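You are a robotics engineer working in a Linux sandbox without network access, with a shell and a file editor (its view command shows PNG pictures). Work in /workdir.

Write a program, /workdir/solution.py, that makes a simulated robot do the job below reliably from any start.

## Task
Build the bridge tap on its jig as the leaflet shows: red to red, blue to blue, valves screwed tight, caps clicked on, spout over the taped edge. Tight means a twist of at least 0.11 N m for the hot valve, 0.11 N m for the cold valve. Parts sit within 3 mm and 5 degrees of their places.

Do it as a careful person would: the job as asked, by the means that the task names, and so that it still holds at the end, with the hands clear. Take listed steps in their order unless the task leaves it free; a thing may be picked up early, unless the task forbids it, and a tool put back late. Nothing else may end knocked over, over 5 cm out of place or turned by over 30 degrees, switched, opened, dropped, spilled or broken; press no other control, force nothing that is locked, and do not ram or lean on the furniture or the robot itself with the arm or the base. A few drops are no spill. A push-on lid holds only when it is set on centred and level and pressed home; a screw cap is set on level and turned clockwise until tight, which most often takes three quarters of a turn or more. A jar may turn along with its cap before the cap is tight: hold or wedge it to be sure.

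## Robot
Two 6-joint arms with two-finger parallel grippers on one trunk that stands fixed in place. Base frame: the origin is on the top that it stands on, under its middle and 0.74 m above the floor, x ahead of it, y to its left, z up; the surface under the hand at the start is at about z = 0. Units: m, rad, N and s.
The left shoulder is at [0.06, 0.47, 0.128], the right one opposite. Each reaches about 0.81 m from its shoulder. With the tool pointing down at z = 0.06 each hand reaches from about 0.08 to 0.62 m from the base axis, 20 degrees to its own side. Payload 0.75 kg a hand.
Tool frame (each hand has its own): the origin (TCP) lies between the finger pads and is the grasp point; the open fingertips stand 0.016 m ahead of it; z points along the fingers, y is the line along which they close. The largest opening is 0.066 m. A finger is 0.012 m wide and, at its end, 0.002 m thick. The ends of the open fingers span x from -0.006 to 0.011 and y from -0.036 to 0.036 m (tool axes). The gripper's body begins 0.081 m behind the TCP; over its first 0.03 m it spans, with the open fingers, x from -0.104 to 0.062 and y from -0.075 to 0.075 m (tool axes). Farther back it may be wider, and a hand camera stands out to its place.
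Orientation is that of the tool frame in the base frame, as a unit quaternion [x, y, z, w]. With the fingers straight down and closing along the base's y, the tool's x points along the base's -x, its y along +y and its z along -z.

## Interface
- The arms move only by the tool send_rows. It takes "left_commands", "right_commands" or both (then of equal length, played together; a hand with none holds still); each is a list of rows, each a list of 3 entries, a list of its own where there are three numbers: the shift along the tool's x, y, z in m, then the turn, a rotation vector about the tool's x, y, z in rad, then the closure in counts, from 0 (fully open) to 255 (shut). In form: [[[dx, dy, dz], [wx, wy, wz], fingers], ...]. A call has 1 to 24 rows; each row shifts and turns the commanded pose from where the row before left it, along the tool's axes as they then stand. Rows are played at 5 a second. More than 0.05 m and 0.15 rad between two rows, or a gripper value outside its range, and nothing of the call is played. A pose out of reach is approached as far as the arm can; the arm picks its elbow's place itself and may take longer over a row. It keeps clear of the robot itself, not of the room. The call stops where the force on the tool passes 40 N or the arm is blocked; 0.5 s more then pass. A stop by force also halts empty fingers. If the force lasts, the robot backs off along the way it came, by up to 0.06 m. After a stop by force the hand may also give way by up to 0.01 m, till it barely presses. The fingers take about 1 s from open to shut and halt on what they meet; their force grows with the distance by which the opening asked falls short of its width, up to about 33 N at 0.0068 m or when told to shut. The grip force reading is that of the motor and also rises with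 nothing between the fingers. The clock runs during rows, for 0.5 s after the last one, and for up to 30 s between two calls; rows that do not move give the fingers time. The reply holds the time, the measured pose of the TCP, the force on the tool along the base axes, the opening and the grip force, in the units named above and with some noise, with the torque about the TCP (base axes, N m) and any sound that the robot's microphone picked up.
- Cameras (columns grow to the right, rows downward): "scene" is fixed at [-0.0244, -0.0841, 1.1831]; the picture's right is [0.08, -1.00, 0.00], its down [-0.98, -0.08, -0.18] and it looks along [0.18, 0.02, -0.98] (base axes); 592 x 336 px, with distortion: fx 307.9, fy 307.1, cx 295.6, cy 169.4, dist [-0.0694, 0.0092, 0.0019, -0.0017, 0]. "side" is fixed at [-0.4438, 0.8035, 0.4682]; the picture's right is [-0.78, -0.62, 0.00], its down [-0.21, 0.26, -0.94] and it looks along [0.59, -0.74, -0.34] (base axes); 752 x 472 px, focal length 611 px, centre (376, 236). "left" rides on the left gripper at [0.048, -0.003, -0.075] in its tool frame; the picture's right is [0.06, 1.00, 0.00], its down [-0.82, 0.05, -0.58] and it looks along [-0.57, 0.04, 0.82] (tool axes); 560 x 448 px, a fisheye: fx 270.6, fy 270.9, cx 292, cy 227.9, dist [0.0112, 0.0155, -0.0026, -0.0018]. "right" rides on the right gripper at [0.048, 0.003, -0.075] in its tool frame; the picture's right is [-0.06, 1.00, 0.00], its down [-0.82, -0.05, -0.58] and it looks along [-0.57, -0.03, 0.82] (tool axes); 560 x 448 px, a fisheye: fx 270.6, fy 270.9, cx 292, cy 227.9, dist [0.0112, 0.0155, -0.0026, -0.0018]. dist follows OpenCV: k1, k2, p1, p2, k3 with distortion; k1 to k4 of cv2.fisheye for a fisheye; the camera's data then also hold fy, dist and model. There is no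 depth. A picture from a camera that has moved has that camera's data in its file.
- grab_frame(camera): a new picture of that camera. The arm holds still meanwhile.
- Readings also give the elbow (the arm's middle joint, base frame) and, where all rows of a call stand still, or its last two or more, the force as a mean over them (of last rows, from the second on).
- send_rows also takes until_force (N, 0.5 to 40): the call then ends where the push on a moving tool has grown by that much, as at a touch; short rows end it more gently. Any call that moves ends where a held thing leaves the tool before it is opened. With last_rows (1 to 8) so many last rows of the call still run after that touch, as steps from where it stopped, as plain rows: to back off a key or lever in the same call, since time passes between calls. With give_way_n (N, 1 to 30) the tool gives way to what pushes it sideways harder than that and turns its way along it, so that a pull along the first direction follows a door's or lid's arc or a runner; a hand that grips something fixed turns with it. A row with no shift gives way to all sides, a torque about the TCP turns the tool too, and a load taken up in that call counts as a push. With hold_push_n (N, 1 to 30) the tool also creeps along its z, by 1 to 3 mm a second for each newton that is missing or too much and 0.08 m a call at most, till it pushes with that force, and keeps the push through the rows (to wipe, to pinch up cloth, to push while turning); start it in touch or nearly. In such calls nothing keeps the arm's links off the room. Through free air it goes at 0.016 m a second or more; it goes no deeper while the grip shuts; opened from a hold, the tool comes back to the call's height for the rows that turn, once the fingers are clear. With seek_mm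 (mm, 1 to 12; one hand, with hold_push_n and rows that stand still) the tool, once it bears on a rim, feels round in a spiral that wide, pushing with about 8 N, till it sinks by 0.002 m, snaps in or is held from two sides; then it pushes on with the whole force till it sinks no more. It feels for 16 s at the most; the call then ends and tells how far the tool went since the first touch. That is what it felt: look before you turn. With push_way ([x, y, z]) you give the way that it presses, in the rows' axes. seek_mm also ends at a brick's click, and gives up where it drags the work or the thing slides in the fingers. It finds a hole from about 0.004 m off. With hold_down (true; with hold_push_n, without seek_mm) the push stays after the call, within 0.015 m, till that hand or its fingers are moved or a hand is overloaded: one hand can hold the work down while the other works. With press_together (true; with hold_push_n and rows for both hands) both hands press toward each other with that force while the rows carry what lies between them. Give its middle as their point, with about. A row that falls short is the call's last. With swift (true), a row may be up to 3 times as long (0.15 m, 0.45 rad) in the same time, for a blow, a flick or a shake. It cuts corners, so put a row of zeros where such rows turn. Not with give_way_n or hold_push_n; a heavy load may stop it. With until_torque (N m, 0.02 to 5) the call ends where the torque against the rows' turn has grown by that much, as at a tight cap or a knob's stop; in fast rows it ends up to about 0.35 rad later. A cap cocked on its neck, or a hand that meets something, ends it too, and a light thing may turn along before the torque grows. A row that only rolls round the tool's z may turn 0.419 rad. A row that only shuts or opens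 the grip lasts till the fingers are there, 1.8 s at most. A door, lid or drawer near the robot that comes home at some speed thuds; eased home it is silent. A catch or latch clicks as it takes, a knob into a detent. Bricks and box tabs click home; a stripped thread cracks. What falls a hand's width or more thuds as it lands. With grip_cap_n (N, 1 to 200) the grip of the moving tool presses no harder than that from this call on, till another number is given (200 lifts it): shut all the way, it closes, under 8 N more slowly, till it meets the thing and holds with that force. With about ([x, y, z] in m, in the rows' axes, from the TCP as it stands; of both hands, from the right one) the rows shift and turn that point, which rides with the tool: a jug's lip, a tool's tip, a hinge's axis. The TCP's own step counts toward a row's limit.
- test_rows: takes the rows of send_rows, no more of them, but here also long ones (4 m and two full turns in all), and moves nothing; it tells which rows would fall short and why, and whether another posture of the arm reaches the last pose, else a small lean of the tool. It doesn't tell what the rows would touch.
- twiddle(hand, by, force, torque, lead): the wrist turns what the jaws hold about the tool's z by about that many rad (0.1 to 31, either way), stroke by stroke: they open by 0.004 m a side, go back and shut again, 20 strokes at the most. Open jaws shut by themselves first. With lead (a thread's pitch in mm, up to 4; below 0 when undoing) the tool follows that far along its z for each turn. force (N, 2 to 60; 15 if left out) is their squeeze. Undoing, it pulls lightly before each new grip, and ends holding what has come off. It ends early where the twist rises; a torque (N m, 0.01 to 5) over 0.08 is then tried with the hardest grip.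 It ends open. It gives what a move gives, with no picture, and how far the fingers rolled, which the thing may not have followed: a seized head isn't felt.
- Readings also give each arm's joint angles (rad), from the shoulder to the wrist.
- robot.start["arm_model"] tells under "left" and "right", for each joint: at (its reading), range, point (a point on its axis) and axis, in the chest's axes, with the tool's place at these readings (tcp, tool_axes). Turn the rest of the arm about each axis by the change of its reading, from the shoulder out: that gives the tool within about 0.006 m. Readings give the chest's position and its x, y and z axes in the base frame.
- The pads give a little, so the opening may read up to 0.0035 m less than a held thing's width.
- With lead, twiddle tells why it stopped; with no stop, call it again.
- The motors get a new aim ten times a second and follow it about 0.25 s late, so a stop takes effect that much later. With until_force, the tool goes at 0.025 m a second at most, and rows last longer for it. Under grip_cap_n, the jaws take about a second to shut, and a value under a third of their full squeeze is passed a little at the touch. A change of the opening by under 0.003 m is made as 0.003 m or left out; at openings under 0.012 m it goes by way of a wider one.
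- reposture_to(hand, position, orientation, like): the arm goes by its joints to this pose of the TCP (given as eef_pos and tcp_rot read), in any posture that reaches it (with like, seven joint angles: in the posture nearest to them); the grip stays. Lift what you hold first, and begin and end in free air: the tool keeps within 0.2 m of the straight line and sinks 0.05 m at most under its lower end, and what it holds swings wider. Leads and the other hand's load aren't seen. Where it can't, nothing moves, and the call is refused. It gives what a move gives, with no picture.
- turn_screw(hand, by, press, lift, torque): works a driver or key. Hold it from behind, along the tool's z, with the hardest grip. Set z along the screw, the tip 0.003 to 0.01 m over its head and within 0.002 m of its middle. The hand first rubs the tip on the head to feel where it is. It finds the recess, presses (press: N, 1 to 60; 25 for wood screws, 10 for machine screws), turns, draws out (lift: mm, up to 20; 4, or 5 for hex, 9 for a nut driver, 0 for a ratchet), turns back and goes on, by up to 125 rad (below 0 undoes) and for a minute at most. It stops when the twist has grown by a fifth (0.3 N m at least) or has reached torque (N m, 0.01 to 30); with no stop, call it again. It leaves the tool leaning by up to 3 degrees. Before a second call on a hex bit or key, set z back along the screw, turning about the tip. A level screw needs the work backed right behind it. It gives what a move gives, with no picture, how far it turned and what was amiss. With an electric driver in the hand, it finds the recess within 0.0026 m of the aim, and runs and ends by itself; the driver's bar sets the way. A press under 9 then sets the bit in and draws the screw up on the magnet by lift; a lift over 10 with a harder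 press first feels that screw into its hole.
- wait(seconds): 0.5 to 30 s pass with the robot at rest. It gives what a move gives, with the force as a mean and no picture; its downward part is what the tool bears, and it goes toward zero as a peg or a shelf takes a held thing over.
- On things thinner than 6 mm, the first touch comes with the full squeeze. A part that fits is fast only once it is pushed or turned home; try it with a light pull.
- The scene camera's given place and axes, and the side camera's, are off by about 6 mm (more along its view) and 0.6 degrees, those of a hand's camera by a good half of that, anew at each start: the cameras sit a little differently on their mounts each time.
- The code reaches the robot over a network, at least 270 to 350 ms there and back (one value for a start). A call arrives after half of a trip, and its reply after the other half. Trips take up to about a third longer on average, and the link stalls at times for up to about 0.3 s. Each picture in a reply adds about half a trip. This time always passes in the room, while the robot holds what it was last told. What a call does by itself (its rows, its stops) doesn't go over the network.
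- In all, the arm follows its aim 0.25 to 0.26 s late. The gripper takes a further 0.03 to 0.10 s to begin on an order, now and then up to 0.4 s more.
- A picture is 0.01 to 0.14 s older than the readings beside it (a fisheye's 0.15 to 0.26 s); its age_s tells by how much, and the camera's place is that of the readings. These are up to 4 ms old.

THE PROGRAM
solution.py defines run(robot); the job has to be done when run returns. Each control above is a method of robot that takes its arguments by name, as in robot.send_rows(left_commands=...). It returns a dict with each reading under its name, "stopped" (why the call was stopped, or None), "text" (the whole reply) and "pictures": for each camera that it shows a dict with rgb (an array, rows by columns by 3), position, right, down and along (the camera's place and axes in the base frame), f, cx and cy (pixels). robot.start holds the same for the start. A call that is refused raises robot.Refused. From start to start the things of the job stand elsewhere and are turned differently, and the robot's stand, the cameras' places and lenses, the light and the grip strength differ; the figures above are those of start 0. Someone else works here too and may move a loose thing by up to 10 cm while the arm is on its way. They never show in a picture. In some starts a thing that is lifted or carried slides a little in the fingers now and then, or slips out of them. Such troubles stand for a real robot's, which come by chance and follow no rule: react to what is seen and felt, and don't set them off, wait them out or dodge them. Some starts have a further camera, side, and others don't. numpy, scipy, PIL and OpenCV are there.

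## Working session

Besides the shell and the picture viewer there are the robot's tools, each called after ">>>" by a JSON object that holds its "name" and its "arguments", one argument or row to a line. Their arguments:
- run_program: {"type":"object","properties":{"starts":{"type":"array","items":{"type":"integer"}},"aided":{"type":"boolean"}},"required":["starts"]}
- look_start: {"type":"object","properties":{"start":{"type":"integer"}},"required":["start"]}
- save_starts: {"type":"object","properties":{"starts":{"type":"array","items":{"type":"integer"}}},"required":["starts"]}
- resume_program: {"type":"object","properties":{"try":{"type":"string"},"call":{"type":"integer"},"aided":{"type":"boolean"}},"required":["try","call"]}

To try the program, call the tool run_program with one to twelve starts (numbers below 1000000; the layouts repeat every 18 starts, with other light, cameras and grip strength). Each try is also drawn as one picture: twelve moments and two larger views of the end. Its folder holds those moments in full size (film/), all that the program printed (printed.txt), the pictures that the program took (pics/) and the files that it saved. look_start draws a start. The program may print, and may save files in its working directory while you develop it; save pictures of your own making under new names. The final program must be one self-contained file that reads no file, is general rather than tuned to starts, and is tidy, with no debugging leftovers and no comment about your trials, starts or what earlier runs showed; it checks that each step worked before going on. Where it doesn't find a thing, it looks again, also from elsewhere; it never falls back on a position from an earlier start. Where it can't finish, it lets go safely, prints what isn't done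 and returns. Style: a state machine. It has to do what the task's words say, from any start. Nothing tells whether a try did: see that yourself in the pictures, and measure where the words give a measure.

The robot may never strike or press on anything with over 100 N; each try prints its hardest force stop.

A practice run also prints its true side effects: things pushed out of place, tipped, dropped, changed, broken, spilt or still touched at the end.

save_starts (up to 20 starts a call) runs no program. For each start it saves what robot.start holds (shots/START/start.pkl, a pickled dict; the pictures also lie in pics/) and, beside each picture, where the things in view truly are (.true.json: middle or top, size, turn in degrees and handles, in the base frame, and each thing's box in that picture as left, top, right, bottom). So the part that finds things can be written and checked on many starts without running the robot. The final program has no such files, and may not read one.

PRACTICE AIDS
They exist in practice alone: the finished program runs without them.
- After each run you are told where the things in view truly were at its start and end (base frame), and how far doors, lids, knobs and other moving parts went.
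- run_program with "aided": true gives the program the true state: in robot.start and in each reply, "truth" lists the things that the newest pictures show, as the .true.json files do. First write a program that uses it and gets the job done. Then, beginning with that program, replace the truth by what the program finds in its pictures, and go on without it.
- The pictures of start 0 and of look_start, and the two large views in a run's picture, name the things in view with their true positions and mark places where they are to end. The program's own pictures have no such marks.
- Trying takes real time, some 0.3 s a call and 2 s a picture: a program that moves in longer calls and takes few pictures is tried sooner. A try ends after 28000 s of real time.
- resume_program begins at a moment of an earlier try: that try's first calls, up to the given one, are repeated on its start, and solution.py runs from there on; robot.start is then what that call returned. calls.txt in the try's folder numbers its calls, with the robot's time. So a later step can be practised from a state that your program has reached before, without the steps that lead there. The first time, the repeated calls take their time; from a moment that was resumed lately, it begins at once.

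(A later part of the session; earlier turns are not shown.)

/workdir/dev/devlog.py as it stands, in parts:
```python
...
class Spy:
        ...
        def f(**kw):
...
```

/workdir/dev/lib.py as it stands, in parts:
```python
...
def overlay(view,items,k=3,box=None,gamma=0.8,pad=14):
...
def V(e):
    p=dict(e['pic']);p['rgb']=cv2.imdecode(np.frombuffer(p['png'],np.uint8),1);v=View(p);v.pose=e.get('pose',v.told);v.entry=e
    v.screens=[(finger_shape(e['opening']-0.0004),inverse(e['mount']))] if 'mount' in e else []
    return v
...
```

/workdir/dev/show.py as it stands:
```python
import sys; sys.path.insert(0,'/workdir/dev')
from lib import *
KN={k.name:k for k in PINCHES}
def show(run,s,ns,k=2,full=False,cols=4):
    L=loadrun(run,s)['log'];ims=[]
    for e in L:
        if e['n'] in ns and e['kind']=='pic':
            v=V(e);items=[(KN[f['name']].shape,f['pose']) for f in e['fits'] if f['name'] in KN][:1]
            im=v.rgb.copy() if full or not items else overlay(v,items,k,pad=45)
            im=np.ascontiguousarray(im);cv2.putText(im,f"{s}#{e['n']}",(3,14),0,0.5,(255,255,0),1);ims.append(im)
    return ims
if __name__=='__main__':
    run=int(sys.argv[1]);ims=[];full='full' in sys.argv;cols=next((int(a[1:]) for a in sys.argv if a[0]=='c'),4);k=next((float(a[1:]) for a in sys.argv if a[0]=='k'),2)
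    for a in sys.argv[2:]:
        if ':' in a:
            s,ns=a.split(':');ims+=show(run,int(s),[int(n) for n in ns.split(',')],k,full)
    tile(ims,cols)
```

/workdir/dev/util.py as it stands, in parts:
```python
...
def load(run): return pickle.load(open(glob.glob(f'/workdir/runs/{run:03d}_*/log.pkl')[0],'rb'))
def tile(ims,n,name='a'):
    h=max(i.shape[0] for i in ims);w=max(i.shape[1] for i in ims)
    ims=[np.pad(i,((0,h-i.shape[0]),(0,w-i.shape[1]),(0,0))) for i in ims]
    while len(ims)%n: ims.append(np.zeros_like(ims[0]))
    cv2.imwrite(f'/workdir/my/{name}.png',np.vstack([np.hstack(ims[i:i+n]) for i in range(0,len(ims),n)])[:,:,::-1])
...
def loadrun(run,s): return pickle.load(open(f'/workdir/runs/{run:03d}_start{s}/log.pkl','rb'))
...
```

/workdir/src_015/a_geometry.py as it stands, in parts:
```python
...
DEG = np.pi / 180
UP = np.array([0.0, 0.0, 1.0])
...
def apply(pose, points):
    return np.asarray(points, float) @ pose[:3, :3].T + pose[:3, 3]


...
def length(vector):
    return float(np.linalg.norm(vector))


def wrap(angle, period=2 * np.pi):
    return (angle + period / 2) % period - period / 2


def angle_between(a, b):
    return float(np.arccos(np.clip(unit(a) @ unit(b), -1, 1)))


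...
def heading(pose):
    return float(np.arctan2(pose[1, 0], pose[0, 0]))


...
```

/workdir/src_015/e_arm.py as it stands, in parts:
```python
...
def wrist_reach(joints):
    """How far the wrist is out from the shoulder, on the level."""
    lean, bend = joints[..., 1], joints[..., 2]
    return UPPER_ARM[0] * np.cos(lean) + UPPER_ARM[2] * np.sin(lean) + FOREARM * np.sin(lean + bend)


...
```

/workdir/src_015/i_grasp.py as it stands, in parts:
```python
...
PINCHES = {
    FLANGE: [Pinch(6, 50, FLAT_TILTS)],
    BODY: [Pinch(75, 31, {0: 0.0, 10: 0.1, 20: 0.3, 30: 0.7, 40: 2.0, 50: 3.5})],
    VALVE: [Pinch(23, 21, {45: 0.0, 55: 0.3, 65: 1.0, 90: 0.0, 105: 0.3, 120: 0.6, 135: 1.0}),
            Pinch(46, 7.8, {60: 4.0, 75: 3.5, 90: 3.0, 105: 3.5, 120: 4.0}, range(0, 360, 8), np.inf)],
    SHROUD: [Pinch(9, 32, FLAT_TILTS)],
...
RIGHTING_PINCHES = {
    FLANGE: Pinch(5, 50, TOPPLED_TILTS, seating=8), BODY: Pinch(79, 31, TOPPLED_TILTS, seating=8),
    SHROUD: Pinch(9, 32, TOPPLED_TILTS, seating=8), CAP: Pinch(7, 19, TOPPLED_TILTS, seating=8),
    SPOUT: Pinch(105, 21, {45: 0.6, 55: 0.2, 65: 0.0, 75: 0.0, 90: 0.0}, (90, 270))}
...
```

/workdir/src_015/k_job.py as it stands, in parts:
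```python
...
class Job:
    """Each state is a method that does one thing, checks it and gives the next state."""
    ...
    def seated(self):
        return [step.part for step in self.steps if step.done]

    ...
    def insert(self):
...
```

```bash
cd /workdir; for s in 68 64; do echo == $s; cat runs/015_start$s/printed.txt | head -30; grep -n "SEEN\|TROUBLE" runs/015_start$s/trace.txt | head -60; done
```

```text
== 68
valve (blue): the fingers do not find the valve's flats
valve shroud (red): no hand can bring the valve shroud to its place
valve shroud (red): no hand can bring the valve shroud to its place
valve shroud (red): no hand can bring the valve shroud to its place
valve shroud (red): no hand can bring the valve shroud to its place
valve shroud (red): no hand can bring the valve shroud to its place
valve shroud (red): the part is not where it was
valve shroud (blue): the part is not where it was
valve shroud (blue): the part is not where it was
valve shroud (blue): the part is not where it was
valve shroud (blue): the part is not where it was
valve shroud (blue): no hand can bring the valve shroud to its place
valve shroud (blue): no hand can bring the valve shroud to its place
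valve shroud (blue): no hand can bring the valve shroud to its place
Not done: valve shroud (blue), cross handle (red), cross handle (blue), index cap (red), index cap (blue), bearing ring, spout
2:  #3 SEEN spout None [ 394.1 -270.   116.6] lean 3 merit 1.00 kept sure true 26 mm swan-neck spout tilt 3
4:  #3 SEEN tap body None [422.3 275.8  61. ] lean 0 merit 0.89 kept  true 25 mm tap body tilt 0
5:  #3 SEEN tap body None [290.2 328.8  61. ] lean 0 merit 0.66 kept  FALSE
11:  #39 SEEN tap body None [433.5 297.7  61. ] lean 0 merit 0.97 kept sure true 2 mm tap body tilt 0
14:  #42 SEEN index cap blue [ 261.2 -350.4    6.9] lean 0 merit 1.18 kept sure true 1 mm blue index cap tilt 0
15:  #42 SEEN valve blue [133.5 -86.7   9.4] lean 91 merit 0.96 kept sure true 1 mm cold valve tilt 90
16:  #42 SEEN cross handle None [205.5 -54.5   7.9] lean 0 merit 0.92 kept sure true 1 mm cross handle tilt 0
19:  #45 SEEN bearing ring None [325.4 379.1   4.5] lean 0 merit 1.05 kept sure true 2 mm bearing ring tilt 0
20:  #45 SEEN base flange None [415.7 460.6   8. ] lean 0 merit 0.81 kept sure true 2 mm base flange tilt 0
21:  #45 SEEN valve shroud None [223.3 348.6  11.5] lean 0 merit 0.80 kept  true 2 mm valve shroud tilt 0
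24:  #47 SEEN base flange None [219.6 157.1   8.1] lean 0 merit 0.88 kept sure true 2 mm base flange tilt 0
25:  #47 SEEN valve shroud None [ 59.8 158.7  11.5] lean 0 merit 0.88 kept sure true 2 mm valve shroud tilt 0
28:  #51 SEEN index cap blue [ 261.1 -350.9    6.9] lean 0 merit 1.14 ignored  true 1 mm blue index cap tilt 0
31:  #53 SEEN cross handle None [472.  101.4   8. ] lean 0 merit 1.00 kept sure true 2 mm cross handle tilt 0
32:  #53 SEEN valve red [485.6 -23.   10. ] lean 91 merit 0.97 kept sure true 1 mm hot valve tilt 90
37:  #59 SEEN index cap red [ 300.1 -164.6    7. ] lean 0 merit 1.11 kept sure true 0 mm red index cap tilt 0
40:  #62 SEEN cross handle None [-47.3  21.2   8. ] lean 0 merit 0.57 ignored  FALSE
45:  #69 SEEN bearing ring None [325.5 379.    4.4] lean 0 merit 1.10 kept sure true 2 mm bearing ring tilt 0
46:  #69 SEEN cross handle None [471.8 100.7   8. ] lean 0 merit 0.88 ignored  true 1 mm cross handle tilt 0
57:  #86 SEEN valve shroud None [223.6 348.9  11.5] lean 0 merit 0.83 kept sure true 1 mm valve shroud tilt 0
253:  TROUBLE the fingers do not find the valve's flats
272:  TROUBLE no hand can bring the valve shroud to its place
275:  #317 SEEN valve shroud None [287.2  32.4  45.2] lean 85 merit 0.90 kept  FALSE
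276:  #317 SEEN valve shroud None [292.2 201.5  45.6] lean 83 merit 0.74 kept  FALSE
277:  #317 SEEN valve shroud None [223.4 349.1  11.5] lean 0 merit 0.70 kept  true 2 mm valve shroud tilt 0
278:  #317 SEEN valve shroud None [326.9 380.1  11.5] lean 0 merit 0.59 ignored  FALSE
279:  #317 SEEN valve shroud None [573.5 253.7  46.3] lean 93 merit 0.56 ignored  FALSE
280:  #317 SEEN valve shroud None [264.1 139.   41.4] lean 0 merit 0.51 kept  FALSE
290:  #324 SEEN valve shroud None [222.7 348.7  11.3] lean 0 merit 0.92 ignored  true 2 mm valve shroud tilt 0
291:  #324 SEEN valve shroud None [222.8 348.7  11.2] lean 0 merit 0.94 kept sure true 2 mm valve shroud tilt 0
293:  TROUBLE no hand can bring the valve shroud to its place
299:  #330 SEEN valve shroud None [222.4 349.   11.5] lean 0 merit 0.97 kept  true 3 mm valve shroud tilt 0
300:  #330 SEEN valve shroud None [328.5 380.5  11.5] lean 0 merit 0.72 ignored  FALSE
304:  #333 SEEN valve shroud None [222.7 348.8  11.4] lean 0 merit 0.85 ignored  true 2 mm valve shroud tilt 0
305:  #333 SEEN valve shroud None [222.7 348.8  11.4] lean 0 merit 0.85 kept sure true 2 mm valve shroud tilt 0
307:  TROUBLE no hand can bring the valve shroud to its place
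310:  #336 SEEN valve shroud None [ 60.2 159.9  11.4] lean 0 merit 1.22 kept sure true 1 mm valve shroud tilt 0
311:  #336 SEEN valve shroud None [ 84.1 356.4  16.1] lean 88 merit 0.83 kept  FALSE
312:  #336 SEEN valve shroud None [288.1 240.7  46.2] lean 89 merit 0.78 kept  FALSE
313:  #336 SEEN valve shroud None [222.5 349.5  11.5] lean 0 merit 0.71 kept  true 3 mm valve shroud tilt 0
314:  #336 SEEN valve shroud None [289.9 226.2  15.7] lean 89 merit 0.67 ignored  FALSE
315:  #336 SEEN valve shroud None [327.1 379.7  11.5] lean 0 merit 0.62 ignored  FALSE
325:  #342 SEEN valve shroud None [222.9 348.8  11.3] lean 0 merit 0.95 kept sure true 2 mm valve shroud tilt 0
326:  #342 SEEN valve shroud None [222.9 348.8  11.3] lean 0 merit 0.95 ignored  true 2 mm valve shroud tilt 0
328:  TROUBLE no hand can bring the valve shroud to its place
331:  #345 SEEN valve shroud None [ 59.6 159.5  11.5] lean 0 merit 1.15 ignored  true 2 mm valve shroud tilt 0
332:  #345 SEEN valve shroud None [223.5 348.6  11.5] lean 0 merit 0.85 kept  true 2 mm valve shroud tilt 0
333:  #345 SEEN valve shroud None [291.4 200.7  45.2] lean 80 merit 0.68 kept  FALSE
334:  #345 SEEN valve shroud None [291.6  26.8  46.9] lean 79 merit 0.65 kept  FALSE
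335:  #345 SEEN valve shroud None [261.1 137.8  41.5] lean 0 merit 0.63 kept  FALSE
339:  #347 SEEN valve shroud None [223.  348.8  11.5] lean 0 merit 0.96 kept sure true 2 mm valve shroud tilt 0
340:  #347 SEEN valve shroud None [223.  348.6  11.5] lean 0 merit 0.96 ignored  true 2 mm valve shroud tilt 0
342:  TROUBLE no hand can bring the valve shroud to its place
346:  #350 SEEN valve shroud None [290.4 201.3  45.3] lean 75 merit 0.85 kept sure FALSE
347:  #350 SEEN valve shroud None [281.8 200.9  43.2] lean 99 merit 0.63 ignored  FALSE
352:  TROUBLE the part is not where it was
356:  #358 SEEN valve shroud None [290.9  18.5  46.9] lean 78 merit 0.85 kept sure FALSE
398:  TROUBLE the part is not where it was
404:  #396 SEEN valve shroud None [292.   12.2  46. ] lean 88 merit 0.91 kept  FALSE
405:  #396 SEEN valve shroud None [351.6  72.   45.8] lean 85 merit 0.67 kept  FALSE
== 64
valve (red): the part is not where it was
valve (red): the right arm did not arrive (stopped in row 8 (right hand): the held thing left the tool; the commanded pose is now the measured one)
valve (red): the part is not to be seen
valve (red): no hand can bring the valve to its place
valve (red): the part is not to be seen
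valve (red): the part is not to be seen
valve (red): no hand can bring the valve to its place
Not done: valve (red), valve (blue), valve shroud (red), valve shroud (blue), cross handle (red), cross handle (blue), index cap (red), index cap (blue), bearing ring, spout
2:  #3 SEEN spout None [ 340.6 -281.   116.6] lean 3 merit 1.00 kept sure true 11 mm swan-neck spout tilt 3
4:  #3 SEEN tap body None [344.  341.7  61. ] lean 0 merit 0.99 kept  true 10 mm tap body tilt 0
5:  #3 SEEN tap body None [214.3 404.5  61. ] lean 0 merit 0.51 kept  FALSE
11:  #40 SEEN tap body None [342.  331.6  60.6] lean 0 merit 0.97 kept sure true 3 mm tap body tilt 0
14:  #42 SEEN bearing ring None [446.4 194.5   4.5] lean 0 merit 0.99 kept sure true 3 mm bearing ring tilt 0
15:  #42 SEEN valve shroud None [444.9  94.   11.5] lean 0 merit 0.70 kept  FALSE
16:  #42 SEEN valve shroud None [225.5 426.5  11.5] lean 0 merit 0.65 kept  true 3 mm valve shroud tilt 0
19:  #45 SEEN index cap blue [ 140.9 -120.3    7. ] lean 0 merit 1.15 kept sure true 1 mm blue index cap tilt 0
20:  #45 SEEN index cap red [ 198.4 -233.5    7. ] lean 0 merit 1.07 kept sure true 1 mm red index cap tilt 0
21:  #45 SEEN valve shroud None [166.6  35.7  11.5] lean 0 merit 1.06 kept sure true 2 mm valve shroud tilt 0
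22:  #45 SEEN cross handle None [  93.5 -255.8    8. ] lean 0 merit 1.04 kept sure true 1 mm cross handle tilt 0
25:  #48 SEEN valve red [ 558.4 -204.5    9. ] lean 90 merit 0.91 kept sure true 4 mm hot valve tilt 90
30:  #56 SEEN valve shroud None [226.2 426.   11.4] lean 0 merit 1.02 kept sure true 4 mm valve shroud tilt 0
31:  #56 SEEN base flange None [109.3 332.8   8. ] lean 0 merit 0.78 kept  true 3 mm base flange tilt 0
34:  #59 SEEN cross handle None [391.7  -4.3   8. ] lean 0 merit 0.87 kept sure true 2 mm cross handle tilt 0
35:  #59 SEEN base flange None [444.8  85.6   7.9] lean 0 merit 0.77 kept  true 2 mm base flange tilt 0
38:  #64 SEEN valve blue [442.9 -90.9   9.4] lean 91 merit 0.90 kept sure true 3 mm cold valve tilt 90
39:  #64 SEEN valve red [ 558.8 -204.8    9.6] lean 91 merit 0.81 ignored  true 4 mm hot valve tilt 90
56:  #90 SEEN base flange None [444.8  83.9   7.9] lean 0 merit 0.68 ignored  true 3 mm base flange tilt 0
76:  #115 SEEN base flange None [109.7 332.5   7.8] lean 0 merit 1.03 ignored  true 4 mm base flange tilt 0
77:  #115 SEEN base flange None [109.7 332.5   7.9] lean 0 merit 1.04 kept sure true 4 mm base flange tilt 0
81:  #117 SEEN base flange None [444.7  85.1   7.9] lean 0 merit 1.08 ignored  true 2 mm base flange tilt 0
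82:  #117 SEEN base flange None [444.6  85.2   8. ] lean 0 merit 1.08 kept sure true 2 mm base flange tilt 0
196:  TROUBLE the part is not where it was
199:  #199 SEEN valve blue [442.4 -90.9   9.5] lean 92 merit 0.88 ignored  true 3 mm cold valve tilt 90
200:  #199 SEEN valve red [ 460.3 -199.2    9.3] lean 91 merit 0.86 kept  true 3 mm hot valve tilt 90
204:  #201 SEEN valve red [ 460.7 -198.6    9.5] lean 90 merit 1.05 ignored  true 3 mm hot valve tilt 90
205:  #201 SEEN valve red [ 460.7 -198.3   10. ] lean 91 merit 1.05 kept sure true 2 mm hot valve tilt 90
216:  TROUBLE the right arm did not arrive (stopped in row 8 (right hand): the held thing left the tool; the commanded pose is now the measured one)
219:  #220 SEEN valve blue [442.4 -90.6  10. ] lean 91 merit 0.90 kept sure true 3 mm cold valve tilt 90
220:  #220 SEEN valve red [ 437.8 -182.2    9.3] lean 91 merit 0.60 kept  true 3 mm hot valve tilt 90
224:  #222 SEEN valve red [ 437.3 -181.8    9.5] lean 91 merit 0.87 ignored  true 3 mm hot valve tilt 90
225:  #222 SEEN valve shroud None [ 437.1 -163.6   15.4] lean 88 merit 0.90 kept sure FALSE
226:  #222 SEEN valve shroud None [ 435.2 -203.6   16.3] lean 87 merit 0.84 kept sure FALSE
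229:  #225 SEEN valve blue [442.1 -90.2  10.2] lean 91 merit 1.12 kept sure true 2 mm cold valve tilt 90
289:  TROUBLE the part is not to be seen
294:  #320 SEEN valve blue [442.7 -90.8   9.5] lean 90 merit 0.81 ignored  true 3 mm cold valve tilt 90
295:  #320 SEEN valve red [ 437.5 -182.     9.1] lean 91 merit 0.81 kept  true 3 mm hot valve tilt 90
296:  #320 SEEN valve red [ 428.  -172.1   31.3] lean 90 merit 0.70 kept  true 12 mm hot valve tilt 90
300:  #325 SEEN valve red [ 436.  -181.2    8.6] lean 92 merit 0.82 ignored  true 3 mm hot valve tilt 90
301:  #325 SEEN valve red [ 435.3 -180.5    7.5] lean 92 merit 0.83 kept sure true 3 mm hot valve tilt 90
303:  TROUBLE no hand can bring the valve to its place
309:  #330 SEEN valve blue [441.9 -90.7   9.5] lean 90 merit 0.97 ignored  true 3 mm cold valve tilt 90
310:  #330 SEEN valve red [ 437.3 -182.1    9.4] lean 92 merit 0.55 ignored  true 3 mm hot valve tilt 90
319:  #340 SEEN valve blue [442.1 -90.8   9.7] lean 91 merit 0.96 ignored  true 3 mm cold valve tilt 90
369:  TROUBLE the part is not to be seen
372:  #416 SEEN valve blue [443.2 -90.    9.3] lean 90 merit 0.88 ignored  true 2 mm cold valve tilt 90
438:  TROUBLE the part is not to be seen
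441:  #527 SEEN valve blue [442.8 -90.    9.9] lean 91 merit 0.86 ignored  true 2 mm cold valve tilt 90
442:  #527 SEEN valve red [ 438.1 -182.6    9. ] lean 90 merit 0.85 kept  true 4 mm hot valve tilt 90
443:  #527 SEEN valve red [ 430.5 -170.1   30.8] lean 91 merit 0.71 ignored  true 12 mm hot valve tilt 90
447:  #529 SEEN valve red [ 438.  -182.     9.3] lean 90 merit 0.87 kept sure true 3 mm hot valve tilt 90
448:  #529 SEEN valve red [ 437.8 -181.8    9.7] lean 90 merit 0.88 ignored  true 3 mm hot valve tilt 90
450:  TROUBLE no hand can bring the valve to its place
```

```bash
cd /workdir; sed -n 245,274p runs/015_start68/trace.txt | cut -c1-220; cat dev/truthy.py | head -40; cat > dev/snap.py <<'E'
import sys; sys.path.insert(0,'/workdir/dev')
from lib import *
import io
def pinches_of(k): return PINCHES[k] + [RIGHTING_PINCHES.get(k)]
class DevJob(Job): pass
def unsnap(data):
    class U(pickle.Unpickler):
        def persistent_load(self, p): return next(k if p[0] == 'kind' else pinches_of(k)[p[2]] for k in PINCHES if k.name == p[1]) if p[0] in ('kind', 'pinch') else None if p[0] == 'robot' else globals()[p[1]]
    return U(io.BytesIO(data)).load()
def job_at(run,s,call=None,state=None):
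    S=loadrun(run,s)['snaps']
    if call is None: return [(k,v[0]) for k,v in S.items() if state in (None,v[0])]
    k=max(k for k in S if k<=call); j=Job.__new__(Job); j.__dict__.update(unsnap(S[k][1])); j.state=S[k][0]; j.call=k; return j
E
cat > dev/p1.py <<'E'
from snap import *
print([x for x in job_at(15,68) if 300<x[0]<330])
j=job_at(15,68,313); print(j.state,j.call,j.step.name)
for p in j.parts: print(p.kind.name,p.colour,p.middle*1e3,p.sure,round(p.merit,2), p in j.seated())
print(list(j.room.things))
E
cd dev; python3 p1.py
```

```text
  #260 fit valve 0.34 n=141 sur=0.6 d=[-0.1 -0.1 -1.6] r=[ 0.2 -0.5  3.2]
  CHECK seen [ 0.1  0.1  5.5  0.2 -0.5  3. ] screw TRUTH cold valve [340.  10. 162.] [0.131, 0.193] yaw -175.0 tilt 0
[260 t=606] screw:valve (blue)
  #266 fit assembly 0.67 n=489 sur=0.9 d=[-0.2 -0.3  0.1] r=[-0.1  0.1 -0.1]
  settle 2x [-0.2 -1.2 -3.6] [ 0.5  0.  -0.8] [ 0.8  0.4 -0. ]
  settle 0x [-0.2 -0.4  1. ] [-0.2 -0.4  1. ] [ 0.6  0.4 -0. ]
  settle 0x [ 0.4  0.3 -1.1] [ 0.4  0.3 -1.1] [ 0.8  0.6 -0. ]
  settle 4x [ 1.1 -0.5 -1.7] [ 0.6 -0.5 -3.3] [0.8 0.5 0.1]
  TROUBLE the fingers do not find the valve's flats
[292 t=684] check:valve (blue)
  #293 fit assembly 0.69 n=819 sur=1.0 d=[ 0.1 -0.5 -0. ] r=[-0.1 -0.1  0.1]
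  #293 fit valve 0.69 n=130 sur=0.8 d=[ 0.1 -0.1  0.4] r=[-0.   1.3 -3.8]
  #293 fit valve 0.69 n=130 sur=1.6 d=[-0.1 -0.1 -6. ] r=[ 0.   0.7 -3.9]
  #293 fit valve 0.28 n=152 sur=0.8 d=[-0.  -0.1 -0.3] r=[-0.1 -0.1  7.4]
  CHECK seen [ 0.1 -0.1  0.4  0.1  1.3 -3.8] screw TRUTH cold valve [340.  10. 157.] [0.126, 0.188] yaw 1.0 tilt 0
[293 t=684] screw:valve (blue)
  #296 fit assembly 0.67 n=497 sur=0.7 d=[-0.3 -0.2  0.3] r=[-0.   0.1 -0. ]
  settle 2x [ 0.1 -0.   8.6] [0. 0. 0.] [0.2 0.1 0.4]
  #302 {'until_torque': 0.08} ['stopped in row 10 (left hand): the torque grew by the amount asked'] F=[-2.1, 1.7, 0.3] w=0.0187 z=0.1582
  TIGHTEN True [0.09, 0.22, 0.22, 0.28, 0.3] 0.0184
[311 t=716] check:valve (blue)
  #312 fit assembly 0.69 n=495 sur=1.0 d=[ 0.1 -0.1  0.2] r=[ 0.   0.1 -0.1]
  #312 fit valve 0.69 n=115 sur=0.6 d=[0.1 0.  0. ] r=[0.3 0.  5.4]
  #312 fit valve 0.68 n=130 sur=1.6 d=[-0.1  0.3 -6.1] r=[ 0.  -0.1  5. ]
  #312 fit valve 0.31 n=138 sur=1.2 d=[ 0.  -0.1 -2.5] r=[-0.6 -0.3  9.8]
  CHECK seen [-0.1 -0.   0.  -0.3 -0.1  5.4] choose TRUTH cold valve [340.  10. 156.] [0.125, 0.187] yaw -177.0 tilt 0
[312 t=716] plan:valve shroud (red)
  TROUBLE no hand can bring the valve shroud to its place
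[313 t=719] search:valve shroud (red)
  #317 view at [247.6 346.3 312.5] 322 spots 1 kinds 0.9 s
KINDS = {'tap body': BODY, 'base flange': FLANGE, 'valve shroud': SHROUD, 'cross handle': HANDLE, 'bearing ring': RING, 'swan-neck spout': SPOUT, 'hot valve': VALVE, 'cold valve': VALVE, 'red index cap': CAP, 'blue index cap': CAP}
def true_parts(T):
    out = []
    for t in T:
        k = KINDS.get(t['name']); F = shift(*t['centre'][:2]) @ about_z(t['yaw'] * DEG)
        if k is None: continue
        colour = 'red' if t['name'][:3] in ('hot', 'red') else 'blue' if t['name'][:4] in ('cold', 'blue') else None
        if k is BODY: F = F @ about_z(np.pi / 2)
        if k is VALVE: F = F @ shift(-0.031, 0, 0.0095) @ about_y(np.pi / 2)
        if k is SPOUT: F = F @ shift(0, 0.058, 0.0205) @ about_z(-np.pi / 2) @ about_y(3 * DEG)
        out.append(Part(k, F, colour))
    return out
def true_room(room, T):
    for t in T:
        F = shift(*t['centre'][:2]) @ about_z(t['yaw'] * DEG)
        if t['name'] == 'leaflet': room.put('leaflet', LEAFLET_PIECES, F @ about_z(np.pi / 2) @ shift(-0.097))
        if t['name'] == 'parts board': room.put('parts board', PARTS_BOARD_PIECES, F)
[(311, 'check'), (312, 'recover'), (313, 'search'), (317, 'examine'), (319, 'examine'), (321, 'examine'), (324, 'recover'), (325, 'examine'), (328, 'search')]
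search 313 valve shroud (red)
spout None [ 409.257 -249.398  116.552] True 1.0 False
tap body None [300.873 348.568  61.026] False 0.66 False
tap body None [338.717 100.083 107.   ] True 0.97 True
index cap blue [ 261.204 -350.447    6.921] True 1.18 False
valve blue [339.119  10.084 156.   ] True 0.96 True
cross handle None [205.484 -54.547   7.904] True 0.92 False
base flange None [338.315 190.082  38.   ] True 0.81 True
base flange None [339.119  10.084  38.   ] True 0.88 True
valve shroud None [ 59.831 158.71   11.5  ] True 0.88 False
cross handle None [471.991 101.381   7.966] True 1.0 False
valve red [338.315 190.082 156.   ] True 0.97 True
index cap red [ 300.083 -164.627    6.956] True 1.11 False
bearing ring None [325.456 378.96    4.427] True 1.1 False
['table', 'fixtures', <lib.Hand object at 0x7f7f860d17f0>, <lib.Hand object at 0x7f7f863a6fd0>, 'jig', 'parts board', 'leaflet', <lib.Part object at 0x7f7f860d1a90>, <lib.Part object at 0x7f7f863a7250>, <lib.Part object at 0x7f7f863a7390>, <lib.Part object at 0x7f7f863a2d70>, <lib.Part object at 0x7f7f863a2c40>, <lib.Part object at 0x7f7f86095b50>, <lib.Part object at 0x7f7f860a16a0>, <lib.Part object at 0x7f7f860a17b0>, <lib.Part object at 0x7f7f86367d50>, <lib.Part object at 0x7f7f86140250>, <lib.Part object at 0x7f7f86160500>, <lib.Part object at 0x7f7f861605f0>, <lib.Part object at 0x7f7f9f3860b0>]
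```

```bash
cd /workdir; cat > dev/p2.py <<'E'
from lib import *
for s in (63,67,71,66,59,61,57,54,55,56):
    D=loadrun(15,s);L=D['log'];jig=D['jig'];print('==',s,'jig yaw %.1f'%(heading(jig)/DEG))
    for sign in (1,-1):
        at=apply(jig,(0,sign*0.09,0));last=None;out=[]
        for e in L:
            T=[t for t in e.get('truth') or [] if t['name']=='cross handle' and length(np.array(t['centre'][:2])-at[:2])<0.01 and t['centre'][2]<0.2]
            if not T: continue
            y=wrap(T[0]['yaw']*DEG-heading(jig),np.pi/2)/DEG
            if last is None or abs(y-last)>2.5: out.append(f"{e['n']}:{e['tag'].split(':')[0]}/{e['tag'].split(':')[1][-10:]}={y:.0f}");last=y
        print('  ',' '.join(out))
E
cd dev; python3 p2.py
```

```text
== 63 jig yaw -0.1
   354:align/ndle (red)=0 416:insert/ cap (red)=15
   379:align/dle (blue)=0
== 67 jig yaw 0.2
   380:align/ndle (red)=-0 448:insert/ cap (red)=13
   408:align/dle (blue)=1
== 71 jig yaw -0.3
   413:enter/ndle (red)=1 470:insert/ cap (red)=18
   437:align/dle (blue)=0
== 66 jig yaw 0.2
   343:align/ndle (red)=-0 408:insert/ cap (red)=12
   366:align/dle (blue)=-0
== 59 jig yaw -0.1
   452:align/ndle (red)=0 523:insert/ cap (red)=10
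   476:align/dle (blue)=0
== 61 jig yaw -0.4
   381:align/ndle (red)=0
   414:align/dle (blue)=0
== 57 jig yaw 0.2
   445:enter/ndle (red)=-0
   481:align/dle (blue)=-0
== 54 jig yaw -0.3
   470:align/ndle (red)=0
   501:align/dle (blue)=0
== 55 jig yaw -0.3
   381:align/ndle (red)=1
   405:align/dle (blue)=0
== 56 jig yaw 0.2
   452:align/ndle (red)=1
   522:insert/ cap (red)=-0
```

```bash
cd /workdir; python3 dev/show.py 15 68:317,336,350,358 64:222,320 c3 k2 >/dev/null; cat > dev/p3.py <<'E'
from lib import *
KN={k.name:k for k in PINCHES}
ims=[]
for s,ns in ((68,(317,336,350,358)),(64,(222,320))):
    for e in loadrun(15,s)['log']:
        if e['n'] in ns and e['kind']=='pic':
            v=V(e);ims.append(overlay(v,[(KN[f['name']].shape,f['pose']) for f in e['fits'] if f['name'] in KN],1,[0,0,560,448]))
tile(ims,3)
E
cd dev; python3 p3.py
```

```text
(no output)
```

View /workdir/my/a.png

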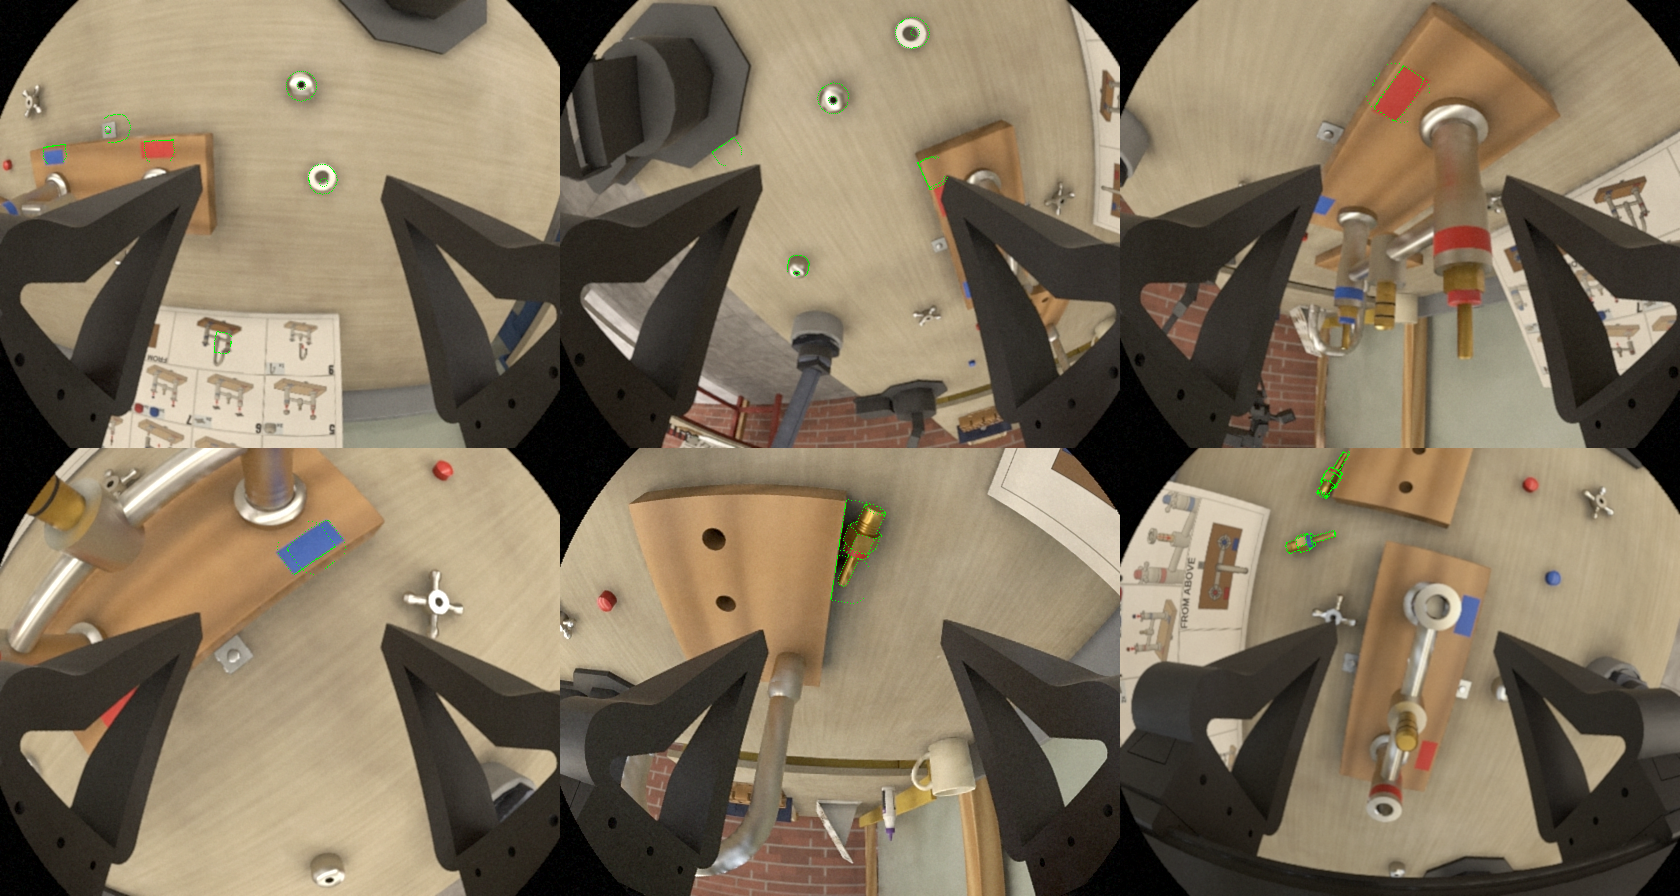

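```bash
cd /workdir; cat > dev/p4.py <<'E'
from lib import *
import sys
for s,n0 in ((63,416),(67,448),(71,470),(56,522)):
    D=loadrun(15,s);L=D['log'];jig=D['jig'];print('==',s)
    at=apply(jig,(0,0.09,0))
    for e in L:
        if n0-5<=e['n']<=n0+4 and e['kind']!='pic':
            h='left' if 'left_commands' in e['kw'] else 'right';r=e['r'];R=Rotation.from_quat(r[h+'_tcp_rot']).as_matrix()
            T=[t for t in e.get('truth') or [] if t['name']=='cross handle' and length(np.array(t['centre'][:2])-at[:2])<0.01]
            C=[t for t in e.get('truth') or [] if t['name']=='red index cap']
            print(e['n'],e['tag'][:8],h,{k:v for k,v in e['kw'].items() if k in('hold_push_n','seek_mm')},len(e['kw'][h+'_commands']),'pos',np.array(r[h+'_eef_pos'])*1e3,'yaxis yaw %.1f'%(np.arctan2(R[1,1],R[0,1])/DEG),'lean %.0f'%(angle_between(R[:,2],-UP)/DEG),'w',r[h+'_grip_width'],'F',r[h+'_contact_force'],'T',r[h+'_wrist_torque'],'| handle',[t['yaw'] for t in T],'cap',[(t['yaw'],t['centre'][2]) for t in C],r.get('heard'))
E
cd dev; python3 p4.py
```

```text
== 63
411 insert:i right {'hold_push_n': 12} 7 pos [337.5  91.1 205. ] yaxis yaw 147.7 lean 31 w 0.0179 F [0.9, 0.5, 15.3] T [-0.17, 0.06, 0.02] | handle [180.0] cap [(-84.0, 0.188)] None
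412 insert:i right {'hold_push_n': 21} 7 pos [337.6  91.5 203.2] yaxis yaw 147.7 lean 32 w 0.0179 F [-1.4, -3.3, 20.9] T [-0.14, 0.09, 0.05] | handle [180.0] cap [(-84.0, 0.187)] snap
413 insert:i right {'hold_push_n': 1} 7 pos [336.7  91.5 202.6] yaxis yaw 147.7 lean 31 w 0.0179 F [-2.7, -5.6, 4.4] T [0.15, -0.09, 0.0] | handle [180.0] cap [(-84.0, 0.187)] None
415 insert:i right {} 1 pos [336.2  91.1 192.2] yaxis yaw 147.6 lean 29 w 0.0338 F [-2.6, -5.5, -0.9] T [0.08, -0.07, 0.0] | handle [-179.0] cap [(-84.0, 0.187)] None
416 insert:i right {} 6 pos [327.6  76.7 208.3] yaxis yaw 147.5 lean 27 w 0.0338 F [4.6, 9.2, 2.7] T [-0.09, 0.04, 0.02] | handle [-165.0] cap [(-84.0, 0.187)] None
418 approach right {} 1 pos [327.3  76.5 208.6] yaxis yaw 147.5 lean 27 w 0.0338 F [4.1, 7.6, 1.3] T [-0.08, 0.05, 0.02] | handle [-165.0] cap [(-84.0, 0.187)] None
419 approach right {} 15 pos [159.9  83.9  67.7] yaxis yaw 161.9 lean 11 w 0.0338 F [1.0, 2.8, 1.6] T [-0.1, 0.03, -0.03] | handle [-165.0] cap [(-84.0, 0.187)] None
== 67
443 insert:i right {'hold_push_n': 21} 7 pos [341.1  84.5 198.6] yaxis yaw 148.3 lean 31 w 0.0177 F [1.3, 2.2, 18.9] T [-0.11, 0.02, 0.02] | handle [90.0] cap [(128.0, 0.188)] None
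444 insert:i right {'hold_push_n': 29} 7 pos [341.3  84.4 196.6] yaxis yaw 148.4 lean 33 w 0.0177 F [-0.5, -1.8, 29.2] T [-0.2, 0.04, 0.01] | handle [90.0] cap [(130.0, 0.188)] None
445 insert:i right {'hold_push_n': 1} 7 pos [341.5  84.8 197.2] yaxis yaw 148.1 lean 30 w 0.0173 F [-2.8, -6.0, 6.5] T [0.15, -0.12, 0.02] | handle [90.0] cap [(130.0, 0.188)] None
447 insert:i right {} 1 pos [341.6  85.  197.4] yaxis yaw 148.0 lean 30 w 0.0337 F [1.8, 1.6, 0.9] T [-0.13, 0.03, -0.03] | handle [90.0] cap [(131.0, 0.188)] None
448 insert:i right {} 6 pos [330.1  66.3 209.8] yaxis yaw 147.9 lean 27 w 0.0337 F [3.1, 6.3, 1.9] T [0.02, 0.02, 0.02] | handle [103.0] cap [(131.0, 0.188)] None
450 click:in right {} 15 pos [ 438.6 -257.2  295.8] yaxis yaw 121.6 lean 15 w 0.0337 F [4.7, 2.3, 2.4] T [0.06, -0.08, 0.01] | handle [103.0] cap [(131.0, 0.188)] None
451 click:in right {} 14 pos [ 277.8 -521.8  300.5] yaxis yaw 88.5 lean 3 w 0.0337 F [3.7, -1.2, 2.2] T [-0.02, -0.11, -0.02] | handle [103.0] cap [(131.0, 0.188)] None
452 click:in left {} 1 pos [272.3 522.8 300.1] yaxis yaw 89.3 lean 1 w 0.0 F [1.3, 0.4, 2.0] T [-0.02, 0.16, -0.02] | handle [103.0] cap [(131.0, 0.188)] None
== 71
465 insert:i right {'hold_push_n': 12} 7 pos [340.6  85.9 202.4] yaxis yaw 151.0 lean 28 w 0.0179 F [0.4, 2.4, 13.1] T [-0.17, 0.05, -0.03] | handle [90.0] cap [(95.0, 0.188)] None
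466 insert:i right {'hold_push_n': 21} 7 pos [340.6  85.5 201.2] yaxis yaw 151.1 lean 30 w 0.0179 F [-0.4, -0.6, 19.9] T [-0.15, 0.07, 0.01] | handle [90.0] cap [(95.0, 0.187)] snap
467 insert:i right {'hold_push_n': 1} 7 pos [340.5  85.9 201.2] yaxis yaw 151.0 lean 29 w 0.0179 F [-1.5, -4.0, 5.7] T [0.19, -0.05, 0.03] | handle [90.0] cap [(95.0, 0.187)] None
469 insert:i right {} 1 pos [340.5  85.7 201.4] yaxis yaw 151.0 lean 29 w 0.0339 F [-2.9, -4.1, -2.1] T [0.04, -0.04, 0.01] | handle [90.0] cap [(95.0, 0.187)] None
470 insert:i right {} 6 pos [329.7  68.2 218.7] yaxis yaw 151.1 lean 26 w 0.0339 F [0.2, -0.4, -0.9] T [0.09, 0.0, 0.05] | handle [108.0] cap [(95.0, 0.187)] None
472 approach right {} 1 pos [329.4  68.5 219.4] yaxis yaw 151.2 lean 27 w 0.0339 F [-0.4, 0.9, -1.0] T [0.02, 0.0, 0.02] | handle [108.0] cap [(95.0, 0.187)] None
473 approach right {} 24 pos [ 347.4 -200.6   66.4] yaxis yaw 135.2 lean 10 w 0.0339 F [1.3, 1.2, 1.4] T [-0.06, 0.1, -0.04] | handle [108.0] cap [(95.0, 0.187)] None
== 56
517 align:in left {} 3 pos [340.7  96.7 210.2] yaxis yaw 45.2 lean 9 w 0.0178 F [2.4, -3.0, -0.4] T [-0.07, -0.07, -0.01] | handle [0.0] cap [(-166.0, 0.199)] None
518 enter:in left {} 6 pos [340.5  97.6 199.4] yaxis yaw 45.2 lean 9 w 0.0178 F [3.0, -4.8, 3.1] T [0.08, 0.05, 0.0] | handle [0.0] cap [(-167.0, 0.188)] None
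520 insert:i left {'hold_push_n': 12} 7 pos [340.4  98.  198.9] yaxis yaw 45.1 lean 11 w 0.0178 F [1.9, -3.0, 13.3] T [0.15, 0.06, -0.02] | handle [0.0] cap [(-167.0, 0.188)] None
521 insert:i left {'hold_push_n': 21} 7 pos [340.2  98.3 196.9] yaxis yaw 44.9 lean 13 w 0.0178 F [0.5, -1.1, 21.5] T [0.08, 0.03, -0.04] | handle [0.0] cap [(-166.0, 0.187)] snap
522 insert:i left {'hold_push_n': 1} 7 pos [339.3  98.1 197.1] yaxis yaw 44.9 lean 12 w 0.0178 F [-0.6, -1.0, 3.8] T [-0.09, -0.16, -0.03] | handle [] cap [(-166.0, 0.187)] None
524 insert:i left {} 1 pos [339.   98.8 193.6] yaxis yaw 44.9 lean 11 w 0.0336 F [-0.9, 1.1, 0.7] T [-0.07, -0.06, -0.03] | handle [0.0] cap [(-166.0, 0.187)] None
525 insert:i left {} 6 pos [331.7 105.8 224. ] yaxis yaw 44.7 lean 9 w 0.0336 F [-0.3, 0.7, -1.1] T [0.0, -0.07, -0.01] | handle [0.0] cap [(-166.0, 0.187)] None
```

```bash
cd /workdir; cat > dev/p5.py <<'E'
from lib import *
for s,ns in ((63,range(409,420)),(71,range(465,473)),(56,range(520,527))):
    D=loadrun(15,s);L=D['log'];print('==',s)
    for e in L:
        if e['n'] in ns and e['kind']!='pic':
            h='left' if 'left_commands' in e['kw'] else 'right';r=e['r'];R=Rotation.from_quat(r[h+'_tcp_rot']).as_matrix()
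            rows=e['kw'][h+'_commands'];d=np.cumsum([R@np.array(x[0]) for x in rows],axis=0)*1e3
            q=np.delete(r[h+'_joint angles'],2)
            print(e['n'],e['tag'][:8],e['kw'].get('hold_push_n'),'pos',np.array(r[h+'_eef_pos'])*1e3,'cmd',d[-1].round(1),d[:,2].round(0) if len(d)<8 else '','q',q,'reach %.3f'%wrist_reach(q),[l for l in r['text'].split('\n') if not l.startswith(('time', 'left_', 'right_', 'chest'))])
E
cd dev; python3 p5.py | cut -c1-330
```

```text
== 63
409 enter:in None pos [336.7  90.7 205.4] cmd [  0.    0.3 -15.7] [-21. -21. -16.] q [ 1.124  0.656  0.75  -0.038  1.215  0.127] reach 0.526 ["right joints allow a turn about the tool's z of: [2.793, -3.142]"]
411 insert:i 12 pos [337.5  91.1 205. ] cmd [0. 0. 0.] [0. 0. 0. 0. 0. 0. 0.] q [ 1.124  0.639  0.787 -0.04   1.178  0.127] reach 0.524 ["right joints allow a turn about the tool's z of: [2.793, -3.142]"]
412 insert:i 21 pos [337.6  91.5 203.2] cmd [0. 0. 0.] [0. 0. 0. 0. 0. 0. 0.] q [ 1.124  0.613  0.85  -0.042  1.115  0.131] reach 0.520 ["right joints allow a turn about the tool's z of: [2.793, -3.142]", 'heard: snap']
413 insert:i 1 pos [336.7  91.5 202.6] cmd [0. 0. 0.] [0. 0. 0. 0. 0. 0. 0.] q [ 1.124  0.641  0.792 -0.04   1.175  0.131] reach 0.524 ["right joints allow a turn about the tool's z of: [2.793, -3.142]"]
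415 insert:i None pos [336.2  91.1 192.2] cmd [0. 0. 0.] [0.] q [ 1.124  0.658  0.787 -0.04   1.189  0.131] reach 0.528 ["right joints allow a turn about the tool's z of: [2.793, -3.142]"]
416 insert:i None pos [327.6  76.7 208.3] cmd [-10.8 -16.2  40.3] [11. 21. 31. 46. 46. 40.] q [ 1.127  0.611  0.805 -0.04   1.251  0.133] reach 0.517 ["right joints allow a turn about the tool's z of: [2.793, -3.142]"]
418 approach None pos [327.3  76.5 208.6] cmd [0. 0. 0.] [0.] q [ 1.129  0.609  0.808 -0.042  1.25   0.133] reach 0.517 ["right joints allow a turn about the tool's z of: [2.793, -3.142]"]
419 approach None pos [159.9  83.9  67.7] cmd [-172.4  -34.2 -149.6]  q [ 1.398  0.661  1.127 -0.019  1.159  0.15 ] reach 0.524 ["right joints allow a turn about the tool's z of: [2.793, -3.142]"]
== 71
465 insert:i 12 pos [340.6  85.9 202.4] cmd [0. 0. 0.] [0. 0. 0. 0. 0. 0. 0.] q [ 1.11   0.668  0.73  -0.019  1.25   0.047] reach 0.528 ["right joints allow a turn about the tool's z of: [2.967, -2.967]"]
466 insert:i 21 pos [340.6  85.5 201.2] cmd [0. 0. 0.] [0. 0. 0. 0. 0. 0. 0.] q [ 1.11   0.623  0.826 -0.021  1.162  0.047] reach 0.521 ["right joints allow a turn about the tool's z of: [2.967, -2.967]", 'heard: snap']
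467 insert:i 1 pos [340.5  85.9 201.2] cmd [0. 0. 0.] [0. 0. 0. 0. 0. 0. 0.] q [ 1.11   0.653  0.766 -0.021  1.218  0.049] reach 0.526 ["right joints allow a turn about the tool's z of: [2.967, -2.967]"]
469 insert:i None pos [340.5  85.7 201.4] cmd [0. 0. 0.] [0.] q [ 1.11   0.653  0.764 -0.021  1.222  0.047] reach 0.526 ["right joints allow a turn about the tool's z of: [2.967, -2.967]"]
470 insert:i None pos [329.7  68.2 218.7] cmd [-12.2 -17.4  48.9] [20. 30. 40. 54. 54. 49.] q [ 1.115  0.6    0.784 -0.028  1.299  0.049] reach 0.513 ["right joints allow a turn about the tool's z of: [2.967, -2.967]"]
472 approach None pos [329.4  68.5 219.4] cmd [0. 0. 0.] [0.] q [ 1.115  0.6    0.782 -0.03   1.299  0.049] reach 0.513 ["right joints allow a turn about the tool's z of: [2.967, -2.967]"]
== 56
520 insert:i 12 pos [340.4  98.  198.9] cmd [0. 0. 0.] [0. 0. 0. 0. 0. 0. 0.] q [0.913 0.234 1.374 0.028 1.34  0.129] reach 0.427 ["left joints allow a turn about the tool's z of: [3.142, -2.793]"]
521 insert:i 21 pos [340.2  98.3 196.9] cmd [0. 0. 0.] [0. 0. 0. 0. 0. 0. 0.] q [0.913 0.209 1.419 0.028 1.285 0.129] reach 0.420 ["left joints allow a turn about the tool's z of: [3.142, -2.793]", 'heard: snap']
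522 insert:i 1 pos [339.3  98.1 197.1] cmd [0. 0. 0.] [0. 0. 0. 0. 0. 0. 0.] q [0.915 0.227 1.391 0.03  1.323 0.127] reach 0.425 ["left joints allow a turn about the tool's z of: [3.142, -2.793]"]
524 insert:i None pos [339.   98.8 193.6] cmd [0. 0. 0.] [0.] q [0.915 0.234 1.391 0.028 1.328 0.127] reach 0.427 ["left joints allow a turn about the tool's z of: [3.142, -2.793]"]
525 insert:i None pos [331.7 105.8 224. ] cmd [-6.9  6.1 47.9] [19. 31. 42. 53. 53. 48.] q [0.916 0.22  1.306 0.03  1.459 0.127] reach 0.423 ["left joints allow a turn about the tool's z of: [3.142, -2.793]"]
```

```bash
cd /workdir; cat > dev/p6.py <<'E'
from lib import *
import collections
out=collections.defaultdict(list)
for s in (63,67,71,66,59,61,57,54,55,56):
    L=[e for e in loadrun(15,s)['log'] if e['kind']!='pic']
    for i,e in enumerate(L[:-2]):
        if e['tag'].startswith('insert') and 'hold_push_n' in e['kw'] and 'hold_push_n' not in L[i+1]['kw'] and L[i+2]['tag']==e['tag']:
            h='left' if 'left_commands' in e['kw'] else 'right'
            if len(L[i+1]['kw'][h+'_commands'])!=1: continue
            r=L[i+2]['r'];R=Rotation.from_quat(r[h+'_tcp_rot']).as_matrix()
            d=np.cumsum([R@np.array(x[0]) for x in L[i+2]['kw'][h+'_commands']],axis=0)*1e3
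            P=[np.array(x['r'][h+'_eef_pos'])*1e3 for x in L[i:i+3]];q=np.delete(r[h+'_joint angles'],2)
            arm=length(P[1][:2]/1e3-[0.06,0.47*(1 if h=='left' else -1)]);play=21*min(0.1+2.4*wrist_reach(q),1)*arm
            below=P[0][2]-(P[2][2]+play-d[:,2].max())
            out[(e['tag'][7:13],e['kw']['hold_push_n'])].append((P[1][2]-P[0][2],below,below/play,P[2][2]-P[0][2],-45*R[2,2],arm,e['r'][h+'_contact_force'][2]))
for k,v in out.items():
    v=np.array(v);print(k,len(v),'plunge %.1f (min %.1f)'%(v[:,0].mean(),v[:,0].min()),'aim below %.1f±%.1f'%(v[:,1].mean(),v[:,1].std()),'in plays %.2f±%.2f'%(v[:,2].mean(),v[:,2].std()),'rise %.0f of %.0f'%(v[:,3].mean(),v[:,4].mean()),'arm %.2f Fz %.1f'%(v[:,5].mean(),v[:,6].mean()))
E
cd dev; python3 p6.py | cut -c1-330
```

```text
('base f', 5) 20 plunge -0.2 (min -1.4) aim below 10.0±2.7 in plays 0.95±0.19 rise 35 of 44 arm 0.50 Fz 5.3
('tap bo', 5) 10 plunge -0.1 (min -1.4) aim below 0.1±4.5 in plays 0.01±0.39 rise 43 of 42 arm 0.53 Fz -0.9
('valve ', 5) 40 plunge -1.3 (min -5.9) aim below 7.7±8.2 in plays 0.71±0.76 rise 25 of 36 arm 0.50 Fz 5.6
('cross ', 5) 16 plunge -0.4 (min -3.4) aim below -2.7±8.2 in plays -0.25±0.86 rise 39 of 44 arm 0.46 Fz 3.6
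('index ', 1) 20 plunge -2.0 (min -10.4) aim below 12.1±11.0 in plays 1.02±0.88 rise 26 of 43 arm 0.51 Fz 4.0
('bearin', 5) 10 plunge -0.1 (min -0.4) aim below 10.4±5.2 in plays 0.94±0.44 rise 36 of 44 arm 0.52 Fz 4.5
('spout', 5) 4 plunge -1.1 (min -3.5) aim below 3.8±4.5 in plays 0.33±0.40 rise 19 of 25 arm 0.54 Fz 5.7
```

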